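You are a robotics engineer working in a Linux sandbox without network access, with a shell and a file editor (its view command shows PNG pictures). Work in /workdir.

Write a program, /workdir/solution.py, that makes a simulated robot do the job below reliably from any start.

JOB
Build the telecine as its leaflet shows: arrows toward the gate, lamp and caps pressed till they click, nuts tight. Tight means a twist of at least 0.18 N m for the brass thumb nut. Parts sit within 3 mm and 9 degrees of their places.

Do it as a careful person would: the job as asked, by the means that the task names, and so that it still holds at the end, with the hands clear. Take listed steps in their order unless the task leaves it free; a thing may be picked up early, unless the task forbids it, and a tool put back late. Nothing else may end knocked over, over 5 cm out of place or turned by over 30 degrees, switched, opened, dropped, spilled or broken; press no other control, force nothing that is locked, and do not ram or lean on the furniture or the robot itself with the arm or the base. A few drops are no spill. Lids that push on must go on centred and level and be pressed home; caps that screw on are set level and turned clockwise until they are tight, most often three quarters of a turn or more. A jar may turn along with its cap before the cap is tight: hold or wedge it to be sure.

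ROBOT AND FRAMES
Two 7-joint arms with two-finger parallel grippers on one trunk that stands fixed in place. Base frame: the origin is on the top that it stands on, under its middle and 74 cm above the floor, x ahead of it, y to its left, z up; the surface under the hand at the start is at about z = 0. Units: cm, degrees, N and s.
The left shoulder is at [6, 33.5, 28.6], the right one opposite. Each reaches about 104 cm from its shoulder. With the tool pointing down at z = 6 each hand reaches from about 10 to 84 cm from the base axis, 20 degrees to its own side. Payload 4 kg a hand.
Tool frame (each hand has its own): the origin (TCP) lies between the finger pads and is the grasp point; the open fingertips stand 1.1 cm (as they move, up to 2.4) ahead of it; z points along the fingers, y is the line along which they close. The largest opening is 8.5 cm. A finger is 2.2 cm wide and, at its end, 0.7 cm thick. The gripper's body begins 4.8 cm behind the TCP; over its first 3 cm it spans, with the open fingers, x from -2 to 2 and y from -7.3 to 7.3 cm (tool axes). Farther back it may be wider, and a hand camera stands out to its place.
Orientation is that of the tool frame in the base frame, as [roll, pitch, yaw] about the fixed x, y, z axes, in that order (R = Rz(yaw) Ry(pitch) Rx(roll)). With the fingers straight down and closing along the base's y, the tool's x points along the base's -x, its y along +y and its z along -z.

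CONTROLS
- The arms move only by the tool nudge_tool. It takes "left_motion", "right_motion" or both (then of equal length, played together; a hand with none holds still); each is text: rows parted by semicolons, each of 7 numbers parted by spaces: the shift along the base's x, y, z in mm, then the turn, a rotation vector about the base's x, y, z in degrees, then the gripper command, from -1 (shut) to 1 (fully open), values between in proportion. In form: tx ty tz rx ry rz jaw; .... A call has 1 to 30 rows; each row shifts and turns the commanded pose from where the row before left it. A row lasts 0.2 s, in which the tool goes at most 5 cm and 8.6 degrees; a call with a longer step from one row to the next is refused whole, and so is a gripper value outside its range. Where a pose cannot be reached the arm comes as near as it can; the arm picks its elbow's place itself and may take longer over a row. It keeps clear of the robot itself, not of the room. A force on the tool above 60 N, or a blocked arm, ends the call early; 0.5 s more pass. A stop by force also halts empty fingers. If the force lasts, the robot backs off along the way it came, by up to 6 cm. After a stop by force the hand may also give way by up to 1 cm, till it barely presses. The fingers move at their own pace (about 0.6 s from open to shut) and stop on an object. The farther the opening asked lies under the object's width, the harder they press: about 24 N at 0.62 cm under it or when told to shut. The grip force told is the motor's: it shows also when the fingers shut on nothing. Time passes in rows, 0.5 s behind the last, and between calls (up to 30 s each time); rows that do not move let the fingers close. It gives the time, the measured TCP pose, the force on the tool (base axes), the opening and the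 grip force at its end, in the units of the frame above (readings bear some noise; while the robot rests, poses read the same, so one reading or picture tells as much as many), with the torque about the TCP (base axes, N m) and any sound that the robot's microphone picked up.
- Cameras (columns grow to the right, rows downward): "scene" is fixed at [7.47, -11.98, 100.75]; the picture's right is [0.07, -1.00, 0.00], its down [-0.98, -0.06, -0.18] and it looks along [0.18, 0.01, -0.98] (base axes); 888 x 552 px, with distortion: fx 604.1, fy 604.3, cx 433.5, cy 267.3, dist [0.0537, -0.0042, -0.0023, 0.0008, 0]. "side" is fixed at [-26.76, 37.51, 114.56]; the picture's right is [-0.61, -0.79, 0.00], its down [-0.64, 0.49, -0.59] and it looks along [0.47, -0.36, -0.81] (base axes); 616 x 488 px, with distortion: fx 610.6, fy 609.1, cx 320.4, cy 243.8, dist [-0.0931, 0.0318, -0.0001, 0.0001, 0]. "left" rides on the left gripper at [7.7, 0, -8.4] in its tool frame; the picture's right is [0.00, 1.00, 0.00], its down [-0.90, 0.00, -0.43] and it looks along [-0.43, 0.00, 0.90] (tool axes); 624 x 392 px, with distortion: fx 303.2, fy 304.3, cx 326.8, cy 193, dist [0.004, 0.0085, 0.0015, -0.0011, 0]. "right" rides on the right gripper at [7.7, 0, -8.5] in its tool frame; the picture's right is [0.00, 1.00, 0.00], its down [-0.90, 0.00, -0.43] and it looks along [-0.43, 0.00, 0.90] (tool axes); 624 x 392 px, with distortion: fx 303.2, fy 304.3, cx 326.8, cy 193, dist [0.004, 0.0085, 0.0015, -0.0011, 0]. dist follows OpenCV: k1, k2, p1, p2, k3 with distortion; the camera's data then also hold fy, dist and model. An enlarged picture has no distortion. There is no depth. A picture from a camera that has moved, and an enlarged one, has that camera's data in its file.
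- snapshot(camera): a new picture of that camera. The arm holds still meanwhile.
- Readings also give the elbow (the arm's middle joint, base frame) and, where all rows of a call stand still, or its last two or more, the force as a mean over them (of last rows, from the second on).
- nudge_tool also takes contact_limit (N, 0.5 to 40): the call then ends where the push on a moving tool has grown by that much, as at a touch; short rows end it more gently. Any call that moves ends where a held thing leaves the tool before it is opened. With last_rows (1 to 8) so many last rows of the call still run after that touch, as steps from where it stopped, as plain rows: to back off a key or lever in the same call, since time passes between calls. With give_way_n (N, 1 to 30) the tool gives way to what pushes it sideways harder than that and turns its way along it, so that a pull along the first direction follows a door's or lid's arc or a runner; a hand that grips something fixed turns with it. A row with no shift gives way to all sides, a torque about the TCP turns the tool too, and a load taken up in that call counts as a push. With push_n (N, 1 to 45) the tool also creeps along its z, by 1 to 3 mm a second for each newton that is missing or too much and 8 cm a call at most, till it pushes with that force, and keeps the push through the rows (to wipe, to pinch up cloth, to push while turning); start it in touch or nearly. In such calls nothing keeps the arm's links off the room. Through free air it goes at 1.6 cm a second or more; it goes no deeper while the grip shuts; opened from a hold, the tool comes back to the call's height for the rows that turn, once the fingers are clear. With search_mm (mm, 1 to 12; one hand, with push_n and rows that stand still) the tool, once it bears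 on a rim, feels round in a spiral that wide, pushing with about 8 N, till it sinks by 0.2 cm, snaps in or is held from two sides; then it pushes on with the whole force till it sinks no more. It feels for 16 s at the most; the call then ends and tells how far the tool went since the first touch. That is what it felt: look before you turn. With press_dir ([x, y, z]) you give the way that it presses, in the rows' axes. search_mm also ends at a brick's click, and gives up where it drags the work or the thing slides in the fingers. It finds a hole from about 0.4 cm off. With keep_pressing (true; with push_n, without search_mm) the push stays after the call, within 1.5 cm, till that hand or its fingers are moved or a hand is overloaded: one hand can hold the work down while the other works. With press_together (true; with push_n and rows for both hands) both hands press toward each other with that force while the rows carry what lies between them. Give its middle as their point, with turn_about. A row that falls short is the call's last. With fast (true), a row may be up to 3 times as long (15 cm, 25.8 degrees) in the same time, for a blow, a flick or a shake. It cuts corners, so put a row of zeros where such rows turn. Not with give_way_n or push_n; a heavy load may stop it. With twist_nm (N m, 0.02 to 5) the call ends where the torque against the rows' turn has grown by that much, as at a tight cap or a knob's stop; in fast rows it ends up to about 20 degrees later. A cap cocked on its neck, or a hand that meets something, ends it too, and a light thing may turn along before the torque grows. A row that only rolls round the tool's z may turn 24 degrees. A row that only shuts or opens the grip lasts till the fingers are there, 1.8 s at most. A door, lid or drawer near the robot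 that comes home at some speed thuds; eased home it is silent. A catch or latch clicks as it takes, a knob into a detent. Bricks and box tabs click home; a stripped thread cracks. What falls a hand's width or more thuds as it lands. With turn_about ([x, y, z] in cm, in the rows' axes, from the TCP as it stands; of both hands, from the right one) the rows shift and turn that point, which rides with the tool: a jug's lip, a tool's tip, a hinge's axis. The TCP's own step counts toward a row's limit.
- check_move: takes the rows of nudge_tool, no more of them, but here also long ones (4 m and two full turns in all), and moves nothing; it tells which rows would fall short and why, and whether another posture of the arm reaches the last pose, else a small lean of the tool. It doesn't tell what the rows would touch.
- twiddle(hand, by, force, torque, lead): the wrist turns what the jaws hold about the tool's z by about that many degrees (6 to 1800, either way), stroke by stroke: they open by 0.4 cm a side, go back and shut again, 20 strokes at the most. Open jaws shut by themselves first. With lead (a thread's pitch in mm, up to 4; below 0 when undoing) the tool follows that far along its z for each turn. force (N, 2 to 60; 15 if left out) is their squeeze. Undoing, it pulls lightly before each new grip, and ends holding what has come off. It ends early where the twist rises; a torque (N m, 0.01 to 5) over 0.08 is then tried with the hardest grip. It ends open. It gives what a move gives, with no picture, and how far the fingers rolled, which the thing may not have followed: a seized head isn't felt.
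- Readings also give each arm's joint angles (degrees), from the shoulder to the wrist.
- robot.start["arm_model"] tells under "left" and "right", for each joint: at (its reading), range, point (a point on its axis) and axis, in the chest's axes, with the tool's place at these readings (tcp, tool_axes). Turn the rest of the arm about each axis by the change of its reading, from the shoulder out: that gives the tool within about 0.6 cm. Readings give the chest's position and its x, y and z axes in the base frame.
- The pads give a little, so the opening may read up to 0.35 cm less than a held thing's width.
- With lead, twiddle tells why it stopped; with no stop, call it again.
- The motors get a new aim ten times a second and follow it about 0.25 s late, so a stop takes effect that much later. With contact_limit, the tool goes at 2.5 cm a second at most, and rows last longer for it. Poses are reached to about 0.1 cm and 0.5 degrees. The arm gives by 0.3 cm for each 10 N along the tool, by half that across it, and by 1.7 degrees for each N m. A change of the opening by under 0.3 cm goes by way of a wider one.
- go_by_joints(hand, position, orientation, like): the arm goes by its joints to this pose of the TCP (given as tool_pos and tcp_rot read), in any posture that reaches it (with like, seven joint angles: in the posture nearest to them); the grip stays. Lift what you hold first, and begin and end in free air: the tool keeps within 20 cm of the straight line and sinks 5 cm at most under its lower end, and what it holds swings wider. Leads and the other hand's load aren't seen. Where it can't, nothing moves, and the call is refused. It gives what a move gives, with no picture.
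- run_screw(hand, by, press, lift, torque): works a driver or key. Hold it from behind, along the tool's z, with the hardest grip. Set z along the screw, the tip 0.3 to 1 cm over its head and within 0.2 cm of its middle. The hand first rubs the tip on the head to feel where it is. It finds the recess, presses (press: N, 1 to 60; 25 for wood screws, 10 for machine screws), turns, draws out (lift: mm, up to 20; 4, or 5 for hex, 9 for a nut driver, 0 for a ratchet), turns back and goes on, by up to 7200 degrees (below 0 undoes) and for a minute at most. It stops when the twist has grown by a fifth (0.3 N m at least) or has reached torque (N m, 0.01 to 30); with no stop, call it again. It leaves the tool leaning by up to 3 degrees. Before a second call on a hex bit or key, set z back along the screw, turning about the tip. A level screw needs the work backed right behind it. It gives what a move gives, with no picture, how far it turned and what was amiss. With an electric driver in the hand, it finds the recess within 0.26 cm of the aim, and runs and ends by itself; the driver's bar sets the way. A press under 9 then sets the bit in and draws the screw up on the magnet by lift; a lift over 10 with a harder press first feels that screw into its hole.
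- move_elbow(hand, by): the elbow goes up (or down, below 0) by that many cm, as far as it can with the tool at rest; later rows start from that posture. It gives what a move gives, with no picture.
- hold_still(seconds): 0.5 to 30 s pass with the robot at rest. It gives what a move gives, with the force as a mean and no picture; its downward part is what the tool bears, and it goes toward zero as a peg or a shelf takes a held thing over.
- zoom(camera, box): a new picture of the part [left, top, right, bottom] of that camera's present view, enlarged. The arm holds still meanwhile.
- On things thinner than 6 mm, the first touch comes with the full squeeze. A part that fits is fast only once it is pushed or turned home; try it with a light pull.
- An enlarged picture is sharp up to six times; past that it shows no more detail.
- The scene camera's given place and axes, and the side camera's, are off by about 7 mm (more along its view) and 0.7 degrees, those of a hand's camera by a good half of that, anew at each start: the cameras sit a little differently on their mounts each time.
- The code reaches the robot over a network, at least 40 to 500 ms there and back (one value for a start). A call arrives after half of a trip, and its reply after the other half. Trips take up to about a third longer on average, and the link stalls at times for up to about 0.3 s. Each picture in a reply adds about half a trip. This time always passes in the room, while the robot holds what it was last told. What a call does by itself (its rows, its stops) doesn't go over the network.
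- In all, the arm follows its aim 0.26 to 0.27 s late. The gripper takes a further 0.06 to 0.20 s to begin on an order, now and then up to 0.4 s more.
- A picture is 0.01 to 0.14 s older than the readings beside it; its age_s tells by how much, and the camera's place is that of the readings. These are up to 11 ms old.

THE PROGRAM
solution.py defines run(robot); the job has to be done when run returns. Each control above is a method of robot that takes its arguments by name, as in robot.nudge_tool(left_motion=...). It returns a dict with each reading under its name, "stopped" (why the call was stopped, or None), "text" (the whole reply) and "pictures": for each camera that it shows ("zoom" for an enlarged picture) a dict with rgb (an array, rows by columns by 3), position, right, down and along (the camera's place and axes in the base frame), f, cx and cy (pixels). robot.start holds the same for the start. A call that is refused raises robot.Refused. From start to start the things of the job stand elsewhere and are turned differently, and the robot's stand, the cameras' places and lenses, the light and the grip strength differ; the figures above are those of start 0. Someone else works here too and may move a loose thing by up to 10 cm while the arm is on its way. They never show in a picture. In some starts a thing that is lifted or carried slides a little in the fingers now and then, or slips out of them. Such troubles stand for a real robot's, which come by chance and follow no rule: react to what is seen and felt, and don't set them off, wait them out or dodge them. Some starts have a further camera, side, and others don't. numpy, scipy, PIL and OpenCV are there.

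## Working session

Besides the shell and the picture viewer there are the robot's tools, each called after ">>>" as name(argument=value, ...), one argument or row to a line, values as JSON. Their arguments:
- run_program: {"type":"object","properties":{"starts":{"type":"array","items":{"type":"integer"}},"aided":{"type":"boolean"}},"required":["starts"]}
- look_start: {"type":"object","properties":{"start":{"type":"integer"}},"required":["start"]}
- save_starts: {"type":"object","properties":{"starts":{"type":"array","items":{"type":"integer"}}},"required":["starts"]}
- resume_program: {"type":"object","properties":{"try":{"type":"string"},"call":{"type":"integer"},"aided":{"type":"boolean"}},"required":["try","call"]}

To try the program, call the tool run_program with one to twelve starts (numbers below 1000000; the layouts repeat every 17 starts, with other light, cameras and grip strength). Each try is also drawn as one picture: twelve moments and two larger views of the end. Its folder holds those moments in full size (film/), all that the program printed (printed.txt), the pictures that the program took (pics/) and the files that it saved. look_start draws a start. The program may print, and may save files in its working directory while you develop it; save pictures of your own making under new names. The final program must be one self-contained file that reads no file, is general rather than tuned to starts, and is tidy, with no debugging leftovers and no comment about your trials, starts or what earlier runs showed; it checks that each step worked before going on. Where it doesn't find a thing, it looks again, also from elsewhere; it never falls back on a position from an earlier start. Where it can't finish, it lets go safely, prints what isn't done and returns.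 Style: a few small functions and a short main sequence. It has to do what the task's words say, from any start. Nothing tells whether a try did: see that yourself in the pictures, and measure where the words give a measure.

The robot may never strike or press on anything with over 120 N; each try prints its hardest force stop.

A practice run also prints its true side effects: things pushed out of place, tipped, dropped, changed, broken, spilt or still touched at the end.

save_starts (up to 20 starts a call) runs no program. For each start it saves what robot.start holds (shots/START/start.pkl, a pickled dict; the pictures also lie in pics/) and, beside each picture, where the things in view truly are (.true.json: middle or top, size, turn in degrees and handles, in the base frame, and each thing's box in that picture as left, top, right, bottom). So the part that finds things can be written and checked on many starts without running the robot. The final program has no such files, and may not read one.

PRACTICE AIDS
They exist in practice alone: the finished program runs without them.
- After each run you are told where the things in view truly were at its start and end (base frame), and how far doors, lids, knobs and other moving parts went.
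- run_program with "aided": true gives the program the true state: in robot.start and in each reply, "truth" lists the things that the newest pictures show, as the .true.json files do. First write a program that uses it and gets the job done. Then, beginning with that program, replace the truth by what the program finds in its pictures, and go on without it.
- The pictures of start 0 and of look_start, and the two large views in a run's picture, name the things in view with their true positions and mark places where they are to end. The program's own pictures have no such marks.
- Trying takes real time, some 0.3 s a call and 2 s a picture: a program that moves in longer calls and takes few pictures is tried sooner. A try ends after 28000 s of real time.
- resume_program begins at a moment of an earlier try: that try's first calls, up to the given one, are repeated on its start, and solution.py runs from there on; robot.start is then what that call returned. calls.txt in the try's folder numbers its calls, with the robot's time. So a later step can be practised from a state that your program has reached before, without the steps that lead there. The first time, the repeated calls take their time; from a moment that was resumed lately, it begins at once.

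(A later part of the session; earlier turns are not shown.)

```bash
cd /workdir && cat src/e_plan.py src/f_work.py src/z_debug.py
```

```text
# ---------------------------------------------------------------- planning

HOVER = 15.0        # height of the TCP between places
PLAY = 1.1          # how much wider than a part the fingers open
YAWS = range(0, 360, 15)
TILTS = (0, 10, -10, 20, -20, 30, -30, 40, -40, 50, -50, 60)


def above(pose):
    """Where the tool waits over a pose; a tilted one also draws back."""
    rise = max(HOVER - pose[Z, 3], 0)
    return shift(*-0.6 * rise * pose[:2, Z], rise) @ pose


def tilt_cost(pose):
    return 50 * (1 + pose[Z, Z]) + 20 * abs(pose[Z, X])


def lookout(hand, bearing):
    """A pose high over the table, at a bearing from the shoulder that counts outward."""
    return shift(*hand.shoulder[:2], 45) @ turn(Z, hand.side * bearing) @ shift(x=32) @ tool(90 * hand.side)


def parked(hand):
    return lookout(hand, 25)


def grips(part, tilt):
    """Tool poses in the part's frame that grip it at that tilt, each with the way it is to be set down.

    A part that is not upright is set down with the tool tilted the other way, which turns it by a quarter.
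    """
    kind, up = part.kind, part.pose[Z, :3]
    for angle in kind.grips:
        closing = (part.pose @ turn(Z, angle))[:3, X]
        grip = inv(part.pose) @ shift(*part.at) @ tool(np.degrees(np.arctan2(closing[Y], closing[X])) + 90, tilt)
        rest = TOP if up[Z] > 0.9 else tool(0, tilt - 90) @ inv(grip)
        if abs(closing[Z]) < 0.1 and (rest[Z, Z] > min(up[Z] + 0.5, 0.9) or kind.reversible):
            tip = 0.7 * grip[:3, Z]
            for way_up in (up, rest[Z, :3]):
                lowest = (kind.tip if way_up[Z] > 0.9 else 0.25) - kind.extent(way_up) / 2
                tip += way_up * (lowest + 1.1 * abs(grip[:3, X] @ way_up) - tip @ way_up)
            yield placed(tip, grip) @ shift(z=-fingertip(kind.extent(grip[:3, Y]))), rest


class Planner:
    """Judges poses of one hand among the things on the table, while the other arm is at those joint angles."""

    def __init__(self, table, hand, other, joints, without=None):
        self.table, self.hand, self.solids, self.costs = table, hand, table.solids(without), {}
        self.robot = np.r_[TRUNK, other.column, other.body(joints, 8.5)]

    def gaps(self, joints, opening):
        """The distances of the arm from small things, from the robot itself and from large things."""
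        balls = self.hand.body(joints, opening)
        fore = balls[:-5]
        return (np.minimum(self.table.gaps(fore, self.solids), fore[:, Z] - 1.3 * fore[:, 3] + 0.5),
                np.r_[apart(balls, self.robot), apart(fore, self.hand.column)], self.table.headroom(fore))

    def cost(self, pose, opening):
        """How awkward it is to come down to the pose from above; infinite where that can't be done."""
        key = (opening, *(pose.round(2) + 0).flat)
        if key not in self.costs:
            postures = list(map(self.hand.posture, np.linspace(pose, above(pose), 4 if pose[Z, 3] < HOVER else 1)))
            if (any(joints is None for joints in postures) or np.ptp(postures, axis=0).max() > 70
                    or any(near(above(pose), bad, 2, 20) for bad in self.hand.refused)):
                self.costs[key] = np.inf
            else:
                outside = -self.table.room_at(moved(pose, [(0, 0, -WRIST)]))[0]
                stretch = norm(pose[:2, 3] - self.hand.shoulder[:2]) - 48
                self.costs[key] = (max(self.strain(joints, opening) for joints in postures)
                                   + np.clip(outside / 2, 0, 6) + max(stretch / 4, 0))
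        return self.costs[key]

    def strain(self, joints, opening):
        small, robot, large = self.gaps(joints, opening)
        if small.min() < 0.1 or robot.min() < 0.8 or large.min() < -1:
            return np.inf
        return (0.4 * np.exp(-small / 0.6).sum() + 8 / robot.min() + 8 / (large.min() + 1.4)
                + 2 * np.sum((joints / JOINT_LIMITS) ** 8) + abs(joints - self.hand.joints)[-1] / 150)

    def best(self, poses, opening):
        """The cost of the least awkward pose, with its index."""
        return min((self.cost(pose, opening), index) for index, pose in enumerate(poses))

    def routes(self, goal):
        """Lists of poses by which the arm can swing to the goal without touching anything."""
        hand = self.hand

        def least_gaps(joints):
            return [gaps.min() for gaps in self.gaps(joints, max(hand.width, 3))]

        ends = hand.joints, hand.posture(goal)
        needed = np.min([(2.5, 3, 2.5), *map(least_gaps, ends)], 0) - 0.5
        halfway = placed((hand.pose + goal)[:3, 3] / 2, hand.frames(np.mean(ends, 0))[1])
        rise, sink = (placed((*pose[:2, 3], max(30, pose[Z, 3])), pose) for pose in (hand.pose, goal))
        high = [lookout(hand, bearing) for bearing in (0, -30, 30)]
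        for stops in [[], *([shift(z=z) @ halfway] for z in (0, 8, 16)), [rise], [sink], [rise, sink],
                      *([pose] for pose in high), *([rise, pose, sink] for pose in high)]:
            postures = [ends[0], *map(hand.posture, stops), ends[1]]
            if all(joints is not None for joints in postures) and all(
                    np.all(least_gaps(joints) >= needed)
                    for a, b in zip(postures, postures[1:]) for joints in np.linspace(a, b, 20)):
                yield [*stops, goal]


class Cell:
    """The robot at its table. One hand works at a time while the other is parked."""

    def __init__(self, robot):
        self.robot, self.table, self.scene = robot, Table(), Camera(robot, 'scene')
        self.hands = [Hand(robot, 'left'), Hand(robot, 'right')]
        self.working = None

    def other(self, hand):
        return self.hands[hand is self.hands[0]]

    def planner(self, hand, without=None):
        other = self.other(hand)
        return Planner(self.table, hand, other, other.posture(parked(other)), without)

    def change_cost(self, hand):
        return 2 * (hand is not self.working) + 2 * (not hand.calibrated) if hand.usable else np.inf

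    def swing(self, hand, goal):
        other = self.other(hand)
        for route in islice(Planner(self.table, hand, other, other.joints).routes(goal), 4):
            try:
                for pose in route:
                    hand.swing(pose)
                return
            except self.robot.Refused:
                continue
        hand.refused.append(goal)
        raise Setback(f'the {hand.name} arm found no way')

    def park(self, hand):
        if not near(hand.pose, parked(hand), 1, 3):
            self.swing(hand, parked(hand))

    def travel(self, hand, goal):
        self.park(self.other(hand))
        self.working = hand
        self.swing(hand, goal)

    def reach(self, hands, poses_at, opening, without=None):
        """The best hand and the best of the poses that poses_at(yaw, tilt) gives."""
        best = (np.inf, None, None)
        for tilt, hand in product(TILTS, hands):
            extra = tilt_cost(tool(0, tilt)) + self.change_cost(hand)
            if extra < best[0]:
                poses = [poses_at(yaw, tilt) for yaw in YAWS]
                cost, index = self.planner(hand, without).best(poses, opening)
                best = min(best, (cost + extra, hand, poses[index]), key=itemgetter(0))
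        if best[1] is None:
            raise Setback('no hand reaches the place')
        return best[1:]

    def carry(self, part, hands, goals_for, care, held=None):
        """The cheapest way to take a part to one of goals_for(rest): cost, hand, grip and goal."""
        best = (np.inf, None, None, None)
        planners = {hand: self.planner(hand, part) for hand in hands}
        for tilt, hand in product(TILTS if part.pose[Z, Z] > 0.9 else (40, 50, 60), hands):
            extra = care * tilt_cost(tool(0, tilt)) + self.change_cost(hand)
            for grip, rest in grips(part, tilt) if extra < best[0] else ():
                opening = part.kind.extent(grip[:3, Y]) + PLAY
                crosswise = 0 if part.kind.round else 3 * abs(grip[Y, Y])
                cost = extra + crosswise + planners[hand].cost(part.pose @ grip, opening)
                if cost < best[0]:
                    goals = goals_for(rest)
                    more, index = planners[hand].best([goal @ grip for goal in goals], opening)
                    best = min(best, (cost + more, hand, grip, goals[index]), key=itemgetter(0))
        return best

    def plan(self, part, seat):
        """Hand and grip for a part, and the pose to set it down in first where it can't go straight to its seat."""
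        def to_seat(thing):
            return self.carry(thing, self.hands, lambda _: self.table.seat_poses(part.kind, seat), 1)

        best = (*to_seat(part)[:3], None) if part.pose[Z, Z] > 0.9 else (np.inf,)
        for place in self.table.free_places(self.hands, part) if best[0] > 22 else ():
            first = self.carry(part, self.hands, lambda rest: [part.kind.resting(place, turn(Z, yaw) @ rest)
                                                               for yaw in YAWS], 0.15)
            if first[0] < np.inf:
                standing = replace(part, pose=first[3] if first[3][Z, Z] > 0.9 else part.kind.resting(place, TOP))
                best = min(best, (0.5 * first[0] + to_seat(standing)[0], *first[1:]), key=itemgetter(0))
        if best[0] == np.inf:
            raise Setback(f'no hand can take the {part.kind.name}')
        return best[1:]


# ---------------------------------------------------------------- looking

SURE = 0.5      # the share of an outline that has to be found


def look_around(cell):
    """Snapshots of the table from the scene camera and from ever new places of the hands, with their cameras."""
    yield cell.scene, cell.scene.snapshot()
    for bearing, hand in product((25, -15, 55, -50, 85), cell.hands[::-1]):
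        try:
            cell.travel(hand, lookout(hand, bearing))
        except Setback:
            continue
        for camera in (hand, cell.scene):
            yield camera, camera.snapshot()


def find_deck(cell):
    for camera, view in look_around(cell):
        for guess in spot_decks(view):
            deck, _, share = fit_deck([camera.zoom(view, guess[:3, 3], 17)], guess, camera_freedom=(0, 0, 1, 0, 0, 0))
            if share > 0.35:
                cell.table.deck = deck
                cell.table.take_in(view)
                return
    raise Setback('the base of the telecine is not to be seen')


def calibrate(cell, hand):
    """Finds how the hand's camera truly sits, and where the deck truly is, from views of the deck."""
    table, views = cell.table, []
    toward = np.degrees(np.arctan2(*(table.deck[:2, 3] - hand.shoulder[:2])[::-1]))
    planner = cell.planner(hand)
    for along, yaw in ((-7, -90), (7, -45), (-7, 0), (7, 45), (0, 90)):
        poses = [shift(*moved(table.deck, (along, 0, 20))) @ tool(toward + yaw + more, tilt)
                 for tilt in (0, 30, -30) for more in (0, 20, -20)]
        for pose in islice((pose for pose in poses if planner.cost(pose, 8.5) < np.inf), 1):
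            cell.travel(hand, pose)
            views.append(hand.snapshot())
    shares = [fit_deck([view], table.deck, reach) for view in views[:2] for reach in (1.5, 3)]
    shares += [fit_deck([view], guess) for view in views for guess in spot_decks(view)[:1]]
    if len(views) < 3:
        hand.usable = False
        raise Setback(f'the {hand.name} hand cannot look at the deck')
    deck, fix, share = fit_deck(views, max(shares, key=itemgetter(2))[0], 1.6, camera_freedom=(0.5,) * 6)
    if share < 0.35:
        raise Setback('the deck is not where it was')
    table.deck, hand.fix, hand.calibrated = deck, hand.fix @ fix, True


def calibrate_scene(cell):
    """Corrects the scene camera by the deck, and maps the table anew with it."""
    scene, table = cell.scene, cell.table
    view = scene.zoom(scene.snapshot(), table.deck[:3, 3], 18)
    for guess in spot_decks(view)[:1]:
        if near(guess, table.deck, 5, 5):
            rough = inv(view.pose) @ table.deck @ inv(guess) @ view.pose
            view.pose = view.pose @ rough
            scene.fix = rough @ fit_deck([view], table.deck, freedom=FIXED, camera_freedom=(0.7,) * 6)[1]
    table.forget()
    table.take_in(scene.snapshot())


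def follow_deck(cell, view):
    """Measures the deck anew in a hand's picture."""
    deck, _, share = fit_deck([view], cell.table.deck, 0.6)
    if share < 0.15:
        raise Setback('the deck is not where it was')
    cell.table.deck = deck


def hover(cell, hand, pose):
    """Brings a hand over a pose and makes sure that it can come down to it."""
    if not hand.calibrated:
        calibrate(cell, hand)
    cell.travel(hand, above(pose))
    if not hand.can_reach(pose):
        hand.refused.append(above(pose))
        raise Setback(f'the {hand.name} hand does not reach down there')


def identify(view, thing):
    """Fits the parts of the thing's colour to a close picture, first standing, then fallen; tells if one fits."""
    kinds = [kind for kind in LEAFLET if kind.colour == thing.colour]
    fits = []
    for standing in (True, False):
        for kind in kinds:
            for rest in [TOP] if standing else kind.fallen():
                yaws = np.arange(0, kind.symmetry if standing else 360, 7.5)
                share, pose = fit_part(view, kind, [kind.resting(thing.at, turn(Z, yaw) @ rest) for yaw in yaws], 1.5)
                fits.append((share + 0.05 * standing, pose, kind))
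        share, pose, kind = max(fits, key=itemgetter(0))
        if share > (0.8 if standing else SURE):
            thing.pose, thing.kind = pose, kind
            return True
    return False


def find_part(cell, kind, seat):
    """A loose part of that kind, measured from close by."""
    table, views, tried = cell.table, look_around(cell), []

    def doubt(thing):
        looks = 3 * abs(thing.width - 0.2 - min(kind.size[:2])) + 3 * abs(np.log(thing.shade / kind.shade))
        return looks * (thing.kind is None) + norm(thing.at - table.seat_pose(seat)[:3, 3]) / 30

    for _, view in views:
        table.take_in(view)
        while likely := [thing for thing in table.things if thing.colour == kind.colour and thing.kind in (None, kind)
                         and doubt(thing) < 7 and all(norm(thing.at - place) > 2.5 for place in tried)]:
            place = min(likely, key=doubt).at
            tried.append(place)
            thing = inspect(cell, kind.colour, place)
            if thing and thing.kind is kind:
                return thing
    raise Setback(f'no {kind.name} is to be seen')


def inspect(cell, colour, place):
    """Takes a close look at a place; gives the part of that colour that lies there, if any."""
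    try:
        hand, pose = cell.reach(cell.hands, lambda yaw, tilt: above(shift(*place) @ tool(yaw, tilt)), 5)
    except Setback:
        return None
    hover(cell, hand, pose)
    hand.open(5)
    view = hand.snapshot()
    cell.table.take_in(view)
    there = [thing for thing in cell.table.things if thing.colour == colour and norm(thing.at - place) < 3]
    for thing in sorted(there, key=lambda thing: norm(thing.at - place))[:1]:
        if identify(hand.zoom(view, thing.at, 3.8), thing):
            return thing
    return None


def measure(hand, kind, pose, **freedoms):
    """The true pose of a part that should be at that pose under the hand, or None if it isn't there."""
    view = hand.zoom(hand.snapshot(), pose[:3, 3], 3.4)
    turns = (0, 6, -6, 12, -12, 20, -20) if freedoms else (0,)
    poses = [nudged(pose, np.r_[0, 0, 0, angle * hand.pose[:3, Y]]) for angle in turns]
    share, found = fit_part(view, kind, poses, 1, **freedoms)
    return found if share > SURE - 0.1 else None


def check_grip(hand):
    """Measures how the part now sits in the fingers."""
    if hand.width < 0.8:
        raise Setback(f'the {hand.part.kind.name} has slipped out')
    found = measure(hand, hand.part.kind, hand.held_pose(), freedom=HELD, axes=hand.pose[:3, :3])
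    if found is None:
        raise Setback(f'the {hand.part.kind.name} has shifted in the fingers')
    hand.grip = inv(found) @ hand.pose


# ---------------------------------------------------------------- handling

def pick_up(cell, hand, part, grip):
    kind, width = part.kind, part.kind.extent(grip[:3, Y])
    hover(cell, hand, part.pose @ grip)
    hand.open(width + PLAY)
    found = measure(hand, kind, part.pose)
    if found is None or not near(found, part.pose, 0.6, 10):
        part.kind = None
        raise Setback(f'the {kind.name} is not where it was')
    if hand.move(found @ grip, contact_limit=6):
        raise Setback(f'the fingers met something on their way to the {kind.name}')
    hand.open(0)
    if abs(hand.width - width) > 0.45:
        hand.open(width + PLAY)
        raise Setback(f'the fingers missed the {kind.name}')
    held = inv(hand.pose) @ found
    held[Y, 3] = 0
    hand.part, hand.grip = part, inv(held)
    cell.table.things.remove(part)
    hand.move(above(hand.aim))


def let_go(hand):
    hand.open(hand.width + 0.8)
    hand.part = None
    hand.move(shift(z=2.5) @ hand.pose)
    hand.move(above(hand.aim))


def bring(cell, hand, goals):
    """Carries the held part over the handiest of those poses; gives its index."""
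    cost, index = cell.planner(hand).best([goal @ hand.grip for goal in goals], round(hand.width + 0.8, 1))
    if cost == np.inf:
        raise Setback(f'the {hand.name} hand cannot set the {hand.part.kind.name} down as it holds it')
    hover(cell, hand, goals[index] @ hand.grip)
    return index


def put_down(cell, hand, goals):
    part, goal = hand.part, goals[bring(cell, hand, goals)]
    hand.move(shift(z=0.6) @ goal @ hand.grip, contact_limit=4)
    hand.push(3, 1.2)
    let_go(hand)
    cell.table.things.append(replace(part, pose=goal))


def insert(cell, hand, seat):
    """Sets the held part on its post or in its socket and lets go of it."""
    table, kind = cell.table, hand.part.kind
    proud = {'screw': 0.8, 'click': 0.4}.get(kind.fastening, 0.2)

    def to_go():
        return hand.held_pose()[Z, 3] - seat[Z]

    for _ in range(2):
        index = bring(cell, hand, table.seat_poses(kind, seat))
        follow_deck(cell, hand.snapshot())
        entry = shift(z=kind.depth) @ table.seat_poses(kind, seat)[index]
        for height in (1.2, 0.5):
            check_grip(hand)
            if hand.move(shift(z=height) @ entry @ hand.grip, contact_limit=5):
                raise Setback(f'the {kind.name} met something on its way to its seat')
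        hand.settle(shift(z=0.2) @ entry @ hand.grip)
        hand.clicked = False
        hand.push(7, to_go())
        if to_go() > proud:
            hand.push(8, 0, search_mm=3)
            hand.push(7, to_go())
        if to_go() > proud:
            hand.wiggle(7)
        if to_go() < proud:
            let_go(hand)
            return
        hand.move(shift(z=kind.depth + 1 - to_go()) @ hand.pose)
        hand.move(above(hand.aim))
    raise Setback(f'the {kind.name} does not go home')


def deliver(cell, kind, seat):
    """Fetches a part to its seat, setting it down on the way where it has to be turned or gripped anew."""
    for _ in range(5):
        part = find_part(cell, kind, seat)
        hand, grip, stopover = cell.plan(part, seat)
        pick_up(cell, hand, part, grip)
        if stopover is None:
            return insert(cell, hand, seat)
        put_down(cell, hand, [stopover])
    raise Setback(f'found no good grip on the {kind.name}')


def press_home(cell, kind, seat):
    """Presses on a seated part with the shut fingertips till it has clicked."""
    clicked = cell.working.clicked
    top = cell.table.seat_pose(seat)[:3, 3] + (0, 0, kind.size[Z] / 2 + 0.8)
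    hand, pose = cell.reach(cell.hands, lambda yaw, tilt: shift(*top) @ tool(yaw, tilt)
                            @ shift(np.sign(tilt), 0, -fingertip(0)), 0)
    hover(cell, hand, pose)
    hand.open(0)
    hand.clicked = clicked
    hand.move(pose, contact_limit=5)
    for newtons in (15, 35):
        hand.push(newtons, 1)
        if hand.clicked:
            break
    hand.move(above(hand.pose))
    hand.open(5)
    if not hand.clicked:
        raise Setback(f'the {kind.name} has not clicked')


def tighten(cell, kind, seat):
    """Turns a nut down its thread till the twist is well over what is asked."""
    for degrees, height in ((1800, 0.5), (720, 0.1), (720, 0.05)):
        tip = cell.table.seat_pose(seat)[:3, 3] + (0, 0, height + kind.tip - kind.size[Z] / 2)
        hand, pose = cell.reach(cell.hands, lambda yaw, _: shift(*tip) @ tool(yaw) @ shift(z=-fingertip(kind.size[X])),
                                kind.size[X] + PLAY, seat)
        hover(cell, hand, pose)
        hand.open(kind.size[X] + PLAY)
        if hand.move(shift(z=0.3) @ pose, contact_limit=5):
            raise Setback(f'the fingers met something on their way to the {kind.name}')
        hand.settle(pose)
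        tight = hand.twiddle(degrees, 0.25)
        hand.move(above(hand.pose))
        if tight:
            return
    raise Setback(f'the {kind.name} does not get tight')


def is_seated(cell, kind, seat):
    """Whether the hand over the seat sees the part in it."""
    pose = cell.table.seat_pose(seat)
    found = measure(cell.working, kind, pose)
    return found is not None and near(found, pose, 0.16, 8)


def recover(cell):
    """After a setback: puts down what is still held, lifts the hand and looks for the deck anew."""
    hand = cell.working
    if hand.part and hand.width < 0.8:
        hand.part = None
    hand.move(shift(z=min(3, max(HOVER - hand.pose[Z, 3], 0))) @ hand.pose)
    hand.move(above(hand.aim))
    if hand.part:
        part = hand.part
        put_down(cell, hand, [part.kind.resting(place, turn(Z, yaw) @ part.pose)
                              for place in cell.table.free_places(cell.hands) for yaw in YAWS])


def install(cell, kind, seat):
    """Gets one part seated and fastened, and tries again after a setback."""
    seated = cell.table.seated
    for _ in range(8):
        try:
            if (kind, seat) not in seated:
                deliver(cell, kind, seat)
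                seated.append((kind, seat))
            if kind.fastening:
                {'screw': tighten, 'click': press_home}[kind.fastening](cell, kind, seat)
            if is_seated(cell, kind, seat):
                return
            print('NOT SEATED?')
            return
        except Setback as setback:
            print(f'Trying again: {setback}.')
            recover(cell)
    raise Setback(f'the {kind.name} could not be fitted')


def get_ready(cell):
    """Finds the deck, calibrates on it and maps the table."""
    for name, picture in cell.robot.start['pictures'].items():
        cell.table.take_in(View(picture, np.eye(4)))
    for hand in sorted(cell.hands, key=lambda hand: -hand.side * hand.pose[Y, 3]):
        cell.park(hand)
    find_deck(cell)
    hand = min(cell.hands, key=lambda hand: abs(norm(cell.table.deck[:2, 3] - hand.shoulder[:2]) - 40))
    calibrate(cell, hand)
    cell.park(hand)
    calibrate_scene(cell)


def run(robot):
    cell = Cell(robot)
    to_do = [(kind, seat) for kind in LEAFLET for seat in kind.seats]
    try:
        get_ready(cell)
        while to_do:
            install(cell, *to_do[0])
            to_do.pop(0)
        cell.park(cell.working)
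        print('The telecine is built.')
    except Setback as setback:
        print(f'Stopped: {setback}. Not done: {", ".join(kind.name for kind, _ in to_do)}.')


# ======== development tail
import time as _time, pickle as _pickle, os as _os, traceback as _tb, sys as _sys
np.set_printoptions(suppress=True, precision=2, linewidth=200)
_S = dict(t=0, n=0, k=0)
def _yaw(T): return round(float(np.degrees(np.arctan2(T[1, 0], T[0, 0]))), 1)
def _p(T): return None if T is None else f'{T[:3, 3]} y{_yaw(T)} t{np.degrees(np.arcsin(np.clip(T[2, 0], -1, 1))):.1f}'
def _log(*a): print(f"[{_S['n']} {_S['t']:.0f}]", *a, flush=True)
class _Robot:
    def __init__(s, r): s.r = r; s.start = r.start; s.Refused = r.Refused
    def __getattr__(s, name):
        def call(**k):
            _S['n'] += 1
            try: r = getattr(s.r, name)(**k)
            except s.Refused as e:
                _log('  REFUSED', name, {a: np.round(b, 1) if isinstance(b, list) else b for a, b in k.items()}, e); raise
            _S['t'] = r.get('t') or _S['t']
            h = k.get('hand') or next((x for x in ('left', 'right') if x + '_motion' in k), None)
            if name == 'check_move':
                if 'every row' not in r['text']: _log('  CHECK', r['text'])
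            elif h:
                extra = [l for l in r['text'].split('\n') if not l.startswith(('left_', 'right_', 'chest', 't:', 'left joints', 'right joints'))]
                fr = [f.name for f in _tb.extract_stack()[:-1] if f.name not in ('rows', 'w', 'call')][-2:]
                _log('   .', h[0], '/'.join(fr), r[h + '_tool_pos'], r[h + '_tcp_rot'], 'F', r[h + '_ft_force'], 'w', r[h + '_grip_width'], r[h + '_grasp_force'],
                     'q' + str(np.round(r[h + '_joint angles'])) if name == 'go_by_joints' or r['stopped'] else '', *extra)
            return r
        return call
def _wrap(name, show, owner=None):
    f = getattr(owner, name) if owner else globals()[name]
    def w(*a, **k):
        r = f(*a, **k); show(r, *a, **k); return r
    setattr(owner, name, w) if owner else globals().__setitem__(name, w)
def _fit(r, view, kind, poses, reach, **k):
    who = [f.name for f in _tb.extract_stack() if f.name not in ('w', '_fit', 'measure')][-1]
    with open('fits.pkl', 'ab') as f: _pickle.dump(dict(n=_S['n'], who=who, kind=kind.name, poses=np.array(poses), reach=reach, k=k, share=r[0], pose=r[1], cam=view.pose), f)
    c = change_between(poses[0], r[1]); A = k.get('axes', np.eye(3))
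    _log('  fit', who, kind.name, f'{r[0]:.2f}', _p(r[1]), 'up', round(r[1][2, 2]), *(['d', np.r_[c[:3] @ A, c[3:] @ A]] if who != 'identify' else []))
_wrap('fit_part', _fit)
_wrap('fit_deck', lambda r, v, *a, **k: _log('  deck', len(v), _p(r[0]), f'{r[2]:.2f}', change_between(np.eye(4), r[1]) if 'camera_freedom' in k else ''))
_wrap('plan', lambda r, c, part, seat: _log(' PLAN', part.kind.name, r[0].name, _p(part.pose @ r[1]), '->', _p(r[2])), Cell)
_wrap('install', lambda r, c, kind, seat: _log('DONE', kind.name, seat))
_wrap('take_in', lambda r, t, v: _log('    things', *[f"{x.colour[:3]}{'!' if x.kind else ''}({x.at[0]:.0f},{x.at[1]:.0f},{x.width:.1f})" for x in t.things]), Table)
_run = run
def run(robot):
    t0 = _time.time()
    try: _run(_Robot(robot))
    except Exception: _log('CRASH', _tb.format_exc())
    _log('END wall', round(_time.time() - t0), 'cpu', round(_time.process_time()))
```

```bash
cd /workdir && ls runs && grep -n "twiddle" runs/012_start13/printed.txt | cut -c1-520 | head -30; echo; grep -n "twiddle" runs/012_start0/printed.txt | cut -c1-520;  grep -n "twiddle" runs/012_start11/printed.txt | cut -c1-520
```

```text
002_start0
003_start6
004_start0
005_start0
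006_start0
007_start0
008_start0
009_start0
010_start10
010_start27
010_start44
012_start0
012_start11
012_start13
203:[203 429]    . l tighten/twiddle [29.73, 3.37, 10.32] [-179.5, -0.5, 89.5] F [0.3, -0.5, -0.4] w 2.49 0.0  fingers rolled: 1020.0 strokes: 6
210:[211 503]    . l tighten/twiddle [29.64, 3.28, 9.74] [-179.8, 0.2, -165.2] F [0.1, 0.2, 0.5] w 3.84 0.0  fingers rolled: 720.0 strokes: 6
220:[222 576]    . l tighten/twiddle [29.71, 3.43, 9.72] [-179.4, 0.5, -135.5] F [0.5, 0.5, 0.1] w 3.86 0.0  fingers rolled: 720.0 strokes: 6
240:[242 660]    . l tighten/twiddle [29.69, 3.3, 10.37] [-179.6, 0.3, 89.5] F [0.0, 0.8, 0.4] w 2.31 0.1  fingers rolled: 870.0 strokes: 6
251:[254 737]    . l tighten/twiddle [29.66, 3.38, 9.76] [-179.6, 0.3, -165.0] F [-0.1, -0.2, -0.4] w 3.82 0.1  fingers rolled: 720.0 strokes: 6
257:[261 807]    . l tighten/twiddle [29.71, 3.29, 9.68] [-179.1, 0.1, -135.3] F [0.1, 0.5, 0.6] w 3.84 0.1  fingers rolled: 720.0 strokes: 6
268:[272 881]    . l tighten/twiddle [29.72, 3.39, 10.37] [-179.5, 0.4, 89.5] F [-0.6, 0.6, 0.1] w 2.47 0.1  fingers rolled: 870.0 strokes: 6
281:[286 961]    . l tighten/twiddle [29.66, 3.31, 9.73] [-179.6, 0.1, -164.6] F [0.2, -0.9, -0.2] w 3.85 0.0  fingers rolled: 720.0 strokes: 6
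287:[293 1030]    . l tighten/twiddle [29.66, 3.3, 9.74] [-179.8, 0.0, -135.4] F [0.5, 0.1, -0.1] w 3.86 0.0  fingers rolled: 720.0 strokes: 6
298:[304 1065]    . l tighten/twiddle [29.68, 3.46, 10.37] [179.9, 0.4, -90.4] F [0.2, 0.1, -0.4] w 1.59 28.8 q[ 44.  27.  -9. 116.   7.  38.  32.] fingers rolled: 150.0 strokes: 2 stopped: the grip shut on nothing
304:[311 1124]    . l tighten/twiddle [29.69, 3.36, 9.66] [-180.0, 0.1, 90.0] F [0.1, 0.5, 0.1] w 3.89 0.1  fingers rolled: 720.0 strokes: 5
315:[323 1202]    . l tighten/twiddle [29.63, 3.37, 9.52] [-179.6, 0.1, -164.8] F [1.2, -0.3, 0.0] w 3.85 0.1  fingers rolled: 720.0 strokes: 6
324:[332 1274]    . l tighten/twiddle [29.69, 3.38, 10.36] [-179.9, 0.4, 85.2] F [0.0, 0.1, 0.8] w 2.42 0.2  fingers rolled: 860.0 strokes: 6
335:[344 1374]    . l tighten/twiddle [29.59, 3.34, 9.87] [-179.9, 0.1, -165.2] F [-0.5, 0.5, 0.2] w 3.83 0.1  fingers rolled: 720.0 strokes: 6
345:[355 1447]    . l tighten/twiddle [29.64, 3.29, 9.68] [-179.6, 0.0, -135.4] F [0.1, 0.2, 0.5] w 3.85 0.0  fingers rolled: 720.0 strokes: 6
362:[372 1528]    . l tighten/twiddle [29.65, 3.35, 10.42] [-179.7, 0.2, 90.1] F [-0.2, -0.2, 0.4] w 2.4 0.0  fingers rolled: 870.0 strokes: 6
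371:[382 1603]    . l tighten/twiddle [29.63, 3.31, 9.68] [179.8, 0.5, -165.3] F [-0.3, 0.3, -0.9] w 3.89 0.1  fingers rolled: 720.0 strokes: 6
379:[391 1674]    . l tighten/twiddle [29.66, 3.34, 9.65] [179.8, -0.1, -135.1] F [0.1, -0.3, 0.5] w 3.97 0.1  fingers rolled: 720.0 strokes: 6
394:[406 1752]    . l tighten/twiddle [29.71, 3.34, 10.41] [-179.6, 0.6, 89.6] F [-0.9, 0.2, -0.1] w 2.46 0.2  fingers rolled: 870.0 strokes: 6
405:[418 1831]    . l tighten/twiddle [29.67, 3.37, 9.84] [-179.6, 0.2, -164.5] F [0.1, 0.6, 0.8] w 3.83 0.0  fingers rolled: 720.0 strokes: 6
422:[436 1911]    . l tighten/twiddle [29.64, 3.32, 9.83] [179.9, 0.4, -135.6] F [-0.3, -0.7, 0.0] w 3.84 0.0  fingers rolled: 720.0 strokes: 6

126:[131 268]    . r tighten/twiddle [29.71, -6.69, 9.84] [-180.0, 0.5, -174.9] F [-0.2, -0.3, -0.2] w 3.82 0.0  fingers rolled: 1030.0 strokes: 6
136:[142 344]    . r tighten/twiddle [29.68, -6.67, 9.56] [-179.8, 0.4, -59.8] F [-0.4, -1.4, -0.6] w 3.83 0.0  fingers rolled: 720.0 strokes: 6
142:[149 395]    . r tighten/twiddle [29.69, -6.67, 9.54] [-179.9, -0.4, -62.4] F [0.2, -0.5, 0.1] w 3.97 0.1 q[ 68.  27.  27. 122. -19.  36. -90.] fingers rolled: 425.0 strokes: 5 stopped: the twist at the wrist rose to the torque asked for
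179:[190 506]    . r tighten/twiddle [29.67, -19.25, 10.12] [180.0, 0.4, 134.9] F [0.5, 0.1, -0.3] w 3.85 0.1  fingers rolled: 870.0 strokes: 6
190:[202 605]    . r tighten/twiddle [29.65, -19.27, 9.5] [180.0, 0.1, -74.9] F [-0.5, 0.8, -0.8] w 3.79 0.1  fingers rolled: 720.0 strokes: 6
202:[215 678]    . r tighten/twiddle [29.64, -19.26, 9.53] [179.6, 0.6, -31.6] F [0.0, 0.5, -0.1] w 3.84 0.0 q[ 68.  24.  51. 136. -34.  34. -22.] fingers rolled: 578.0 strokes: 6 stopped: the twist at the wrist rose to the torque asked for
146:[144 274]    . l tighten/twiddle [29.69, 3.32, 9.88] [179.7, 0.3, 84.9] F [0.2, -0.5, -0.5] w 3.88 0.0  fingers rolled: 980.0 strokes: 6
164:[163 377]    . l tighten/twiddle [29.67, 3.27, 9.72] [179.5, -0.1, -165.6] F [0.1, -0.7, -0.9] w 3.88 0.2  fingers rolled: 720.0 strokes: 6
176:[176 434]    . l tighten/twiddle [29.69, 3.3, 9.65] [179.7, 0.1, 148.9] F [-0.3, -0.3, 0.2] w 3.94 0.0 q[ 18.  38. -50. 115.  41.  46. 120.] fingers rolled: 461.0 strokes: 5 stopped: the twist at the wrist rose to the torque asked for
209:[215 534]    . l tighten/twiddle [29.67, -9.31, 9.94] [179.4, -0.1, 89.4] F [-0.7, 0.8, 0.4] w 3.97 0.0  fingers rolled: 840.0 strokes: 6
218:[225 608]    . l tighten/twiddle [29.69, -9.3, 9.56] [180.0, 0.6, -165.3] F [-1.5, 1.0, -0.8] w 3.87 0.1  fingers rolled: 720.0 strokes: 6
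224:[232 672]    . l tighten/twiddle [29.67, -9.29, 9.5] [179.6, 0.2, -178.2] F [-0.6, -0.5, 0.1] w 3.84 0.0 q[ 40.  43. -35.  94.  30.  52.  92.] fingers rolled: 621.0 strokes: 6 stopped: the twist at the wrist rose to the torque asked for
```

View /workdir/runs/012_start0/film.png

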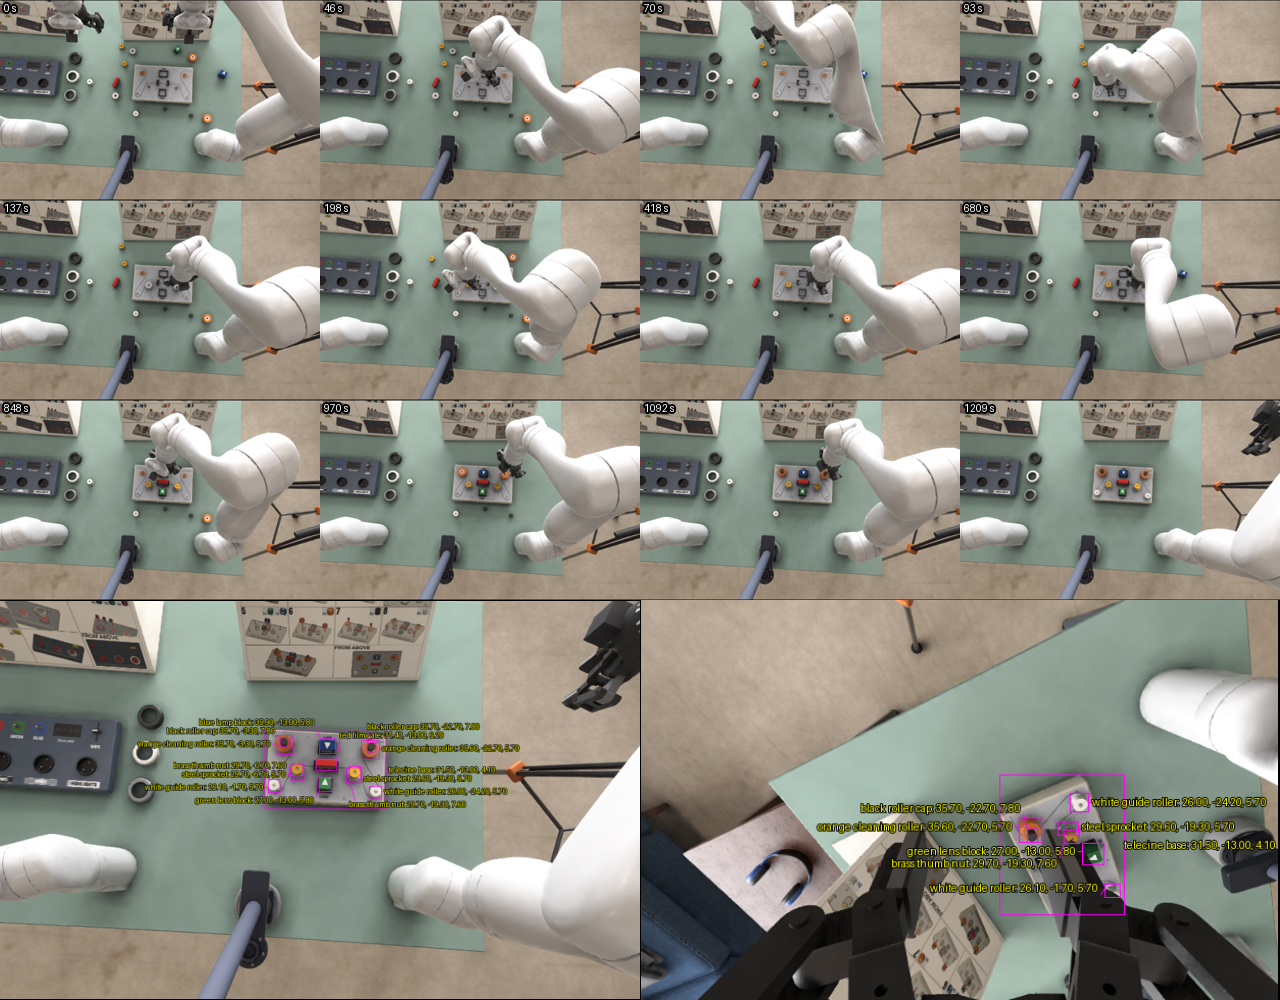

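```bash
cd /workdir && for s in 0 11 13; do echo start $s; grep "pick_up/open" runs/012_start$s/printed.txt | awk '{print $(NF-1), $NF}' | tr '\n' ';' | cut -c1-300; echo; done; sed -n 186,222p runs/012_start13/printed.txt | cut -c1-220; sed -n 195,226p runs/012_start13/calls.txt | cut -c1-160
```

```text
start 0
4.11 0.0;3.07 23.9;4.09 0.0;3.1 24.0;3.58 0.0;0.0 20.0;3.6 0.1;3.59 0.1;2.55 23.4;3.63 0.0;2.55 23.8;2.53 0.0;1.42 23.0;3.7 0.1;2.58 23.5;4.47 0.1;3.41 24.0;4.8 0.1;3.76 24.1;4.89 0.0;3.78 24.0;4.8 0.1;3.81 23.2;2.76 0.0;1.69 24.0;2.76 0.1;1.67 24.1;3.46 0.0;2.29 23.7;3.48 0.1;3.47 0.0;2.36 24.0;

start 11
4.11 0.1;0.0 12.4;4.07 0.1;4.1 0.0;3.09 23.6;4.07 0.0;3.07 24.1;3.59 0.0;2.55 24.2;3.62 0.0;2.54 23.8;

start 13
4.14 0.0;3.08 28.5;4.1 0.1;3.08 29.1;4.07 0.1;3.06 29.5;3.64 0.1;2.57 28.3;3.63 0.1;2.56 29.5;3.56 0.1;3.52 0.1;2.6 28.9;

[185 336]   fit check_grip brass thumb nut 0.66 [29.51  3.41 10.  ] y-30.5 t2.9 up 1 d [ 0.18 -0.07 -0.01 -0.09 11.35  0.23]
[186 338]    . l insert/move [29.76, 3.37, 11.42] [179.9, 12.4, 45.1] F [-0.2, 0.3, -0.3] w 2.54 29.1 
[187 339]    . l settle/move [29.86, 3.37, 11.07] [180.0, 12.3, 45.1] F [0.0, 0.0, -0.6] w 2.54 28.9 
[188 340]    . l settle/move [29.9, 3.47, 11.29] [179.9, 12.3, 45.1] F [0.6, 0.2, 0.2] w 2.54 28.9 
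[189 341]    . l settle/move [29.9, 3.46, 11.08] [180.0, 12.3, 45.1] F [-0.3, 0.3, -0.9] w 2.54 28.8 
[190 344]    . l insert/push [29.93, 3.46, 10.87] [179.9, 12.3, 45.1] F [0.2, 1.3, 4.9] w 2.54 29.1 
[191 350]    . l insert/push [29.99, 3.57, 9.52] [180.0, 12.0, 45.1] F [-0.4, -0.5, -0.3] w 2.55 28.8 q[ 35.  29.  -8. 117. -14.  36. -76.] the left tool went since the first touch: [0.05, 0.1, -1.33] stopped in row 4 (l
[192 352]    . l insert/push [30.0, 3.57, 9.52] [-179.9, 12.1, 45.1] F [-1.0, 1.1, 7.3] w 2.55 28.2 
[193 353]    . l let_go/open [30.0, 3.57, 9.52] [-179.9, 12.0, 45.2] F [-0.1, -0.4, -0.8] w 3.32 0.0 
[194 354]    . l let_go/move [29.98, 3.59, 11.76] [180.0, 12.0, 45.1] F [-0.3, 0.2, -1.3] w 3.32 0.1 
[195 356]    . l let_go/move [30.33, 3.83, 14.67] [180.0, 12.0, 45.2] F [-0.5, -0.2, 0.4] w 3.38 0.0 
[196 357]    . l swing/swing [29.66, 3.31, 14.97] [180.0, 0.2, 29.9] F [0.2, 0.2, 0.0] w 3.32 0.0 q[ 51.  21.  -0. 113.  -0.  46. -81.]
[198 359]    . l tighten/open [29.65, 3.31, 14.96] [180.0, 0.2, 29.9] F [0.1, -1.3, -0.1] w 3.65 0.1 
[199 362]    . l tighten/move [29.73, 3.43, 10.45] [-179.9, 0.2, 29.9] F [-0.3, 1.2, 0.3] w 3.65 0.0 
[200 363]    . l settle/move [29.7, 3.45, 10.14] [-179.9, 0.2, 29.9] F [-0.6, 0.4, -0.4] w 3.65 0.1 
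[201 364]    . l settle/move [29.72, 3.43, 10.17] [180.0, 0.2, 29.9] F [0.8, 1.1, -0.3] w 3.65 0.1 
[202 365]    . l settle/move [29.66, 3.34, 10.07] [-179.9, 0.2, 29.9] F [-0.3, 0.2, 0.8] w 3.65 0.1 
[203 429]    . l tighten/twiddle [29.73, 3.37, 10.32] [-179.5, -0.5, 89.5] F [0.3, -0.5, -0.4] w 2.49 0.0  fingers rolled: 1020.0 strokes: 6
[204 430]    . l tighten/move [29.68, 3.36, 14.97] [-179.6, -0.3, 89.5] F [-0.2, 0.5, -0.9] w 2.49 0.1 
[205 434]    . l swing/swing [29.67, 3.32, 23.02] [174.7, -12.2, 138.5] F [-0.5, -0.2, -0.3] w 2.49 0.1 q[ 51.  24.  -4.  93.   4.  77. 166.]
[206 438]    . l swing/swing [29.64, 3.38, 15.03] [-179.9, -0.1, -165.0] F [-0.2, 0.2, 0.2] w 2.49 0.1 q[ 51.  21.   0. 113.  -0.  46. 114.]
[208 440]    . l tighten/open [29.65, 3.36, 15.04] [-179.8, -0.1, -165.1] F [0.7, -0.1, -1.2] w 3.57 0.0 
[209 442]    . l tighten/move [29.5, 3.32, 10.16] [-179.9, -0.2, -165.1] F [-0.1, -0.6, 0.1] w 3.57 0.0 
[210 443]    . l settle/move [29.6, 3.3, 9.78] [-179.8, -0.1, -165.1] F [0.5, -0.2, 0.2] w 3.57 0.0 
[211 503]    . l tighten/twiddle [29.64, 3.28, 9.74] [-179.8, 0.2, -165.2] F [0.1, 0.2, 0.5] w 3.84 0.0  fingers rolled: 720.0 strokes: 6
[212 504]    . l tighten/move [29.54, 3.23, 15.05] [-179.7, 0.3, -165.2] F [-0.2, -0.6, 0.0] w 3.84 0.0 
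[213 508]    . l swing/swing [29.6, 3.32, 15.02] [-180.0, 0.0, -135.2] F [-0.4, -0.9, 0.6] w 3.84 0.0 q[ 50.  21.  -2. 113.   1.  46.  83.]
[215 509]    . l tighten/open [29.6, 3.32, 15.0] [-180.0, 0.0, -135.2] F [-0.6, -0.5, 0.2] w 3.59 0.0 
[216 512]    . l tighten/move [29.54, 3.41, 9.91] [179.9, 0.0, -135.2] F [-0.7, -0.6, 0.2] w 3.59 0.1 
[217 513]    . l settle/move [29.57, 3.35, 9.71] [-180.0, 0.0, -135.2] F [-1.3, 0.2, 0.9] w 3.59 0.1 
[218 514]    . l settle/move [29.53, 3.39, 9.79] [-180.0, 0.0, -135.2] F [-0.7, -0.2, 0.3] w 3.59 0.1 
[219 515]    . l settle/move [29.55, 3.39, 9.68] [179.9, 0.0, -135.2] F [-0.6, 0.8, 0.3] w 3.59 0.0 
[220 516]    . l settle/move [29.67, 3.36, 9.81] [179.9, 0.0, -135.2] F [0.1, -0.1, 0.0] w 3.59 0.0 
[221 517]    . l settle/move [29.67, 3.32, 9.71] [179.9, 0.0, -135.2] F [-0.4, -0.3, -0.7] w 3.59 0.1 
[222 576]    . l tighten/twiddle [29.71, 3.43, 9.72] [-179.4, 0.5, -135.5] F [0.5, 0.5, 0.1] w 3.86 0.0  fingers rolled: 720.0 strokes: 6
[223 578]    . l tighten/move [29.59, 3.39, 15.03] [-179.3, 0.5, -135.4] F [0.9, -0.7, 0.9] w 3.86 0.1 
Trying again: the brass thumb nut does not get tight.
195 355.5 s nudge_tool
196 357.4 s go_by_joints
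197 357.7 s check_move
198 359.1 s nudge_tool
199 361.7 s nudge_tool
200 362.7 s nudge_tool
201 363.8 s nudge_tool
202 364.8 s nudge_tool
203 429.0 s twiddle
204 430.2 s nudge_tool
205 434.5 s go_by_joints
206 438.1 s go_by_joints
207 438.4 s check_move
208 439.5 s nudge_tool
209 442.3 s nudge_tool
210 443.2 s nudge_tool
211 503.2 s twiddle
212 504.5 s nudge_tool
213 507.6 s go_by_joints
214 507.8 s check_move
215 509.3 s nudge_tool
216 512.1 s nudge_tool
217 513.0 s nudge_tool
218 514.0 s nudge_tool
219 514.9 s nudge_tool
220 515.9 s nudge_tool
221 516.9 s nudge_tool
222 576.2 s twiddle
223 577.5 s nudge_tool
224 578.5 s nudge_tool
225 579.4 s nudge_tool
226 582.1 s go_by_joints
```

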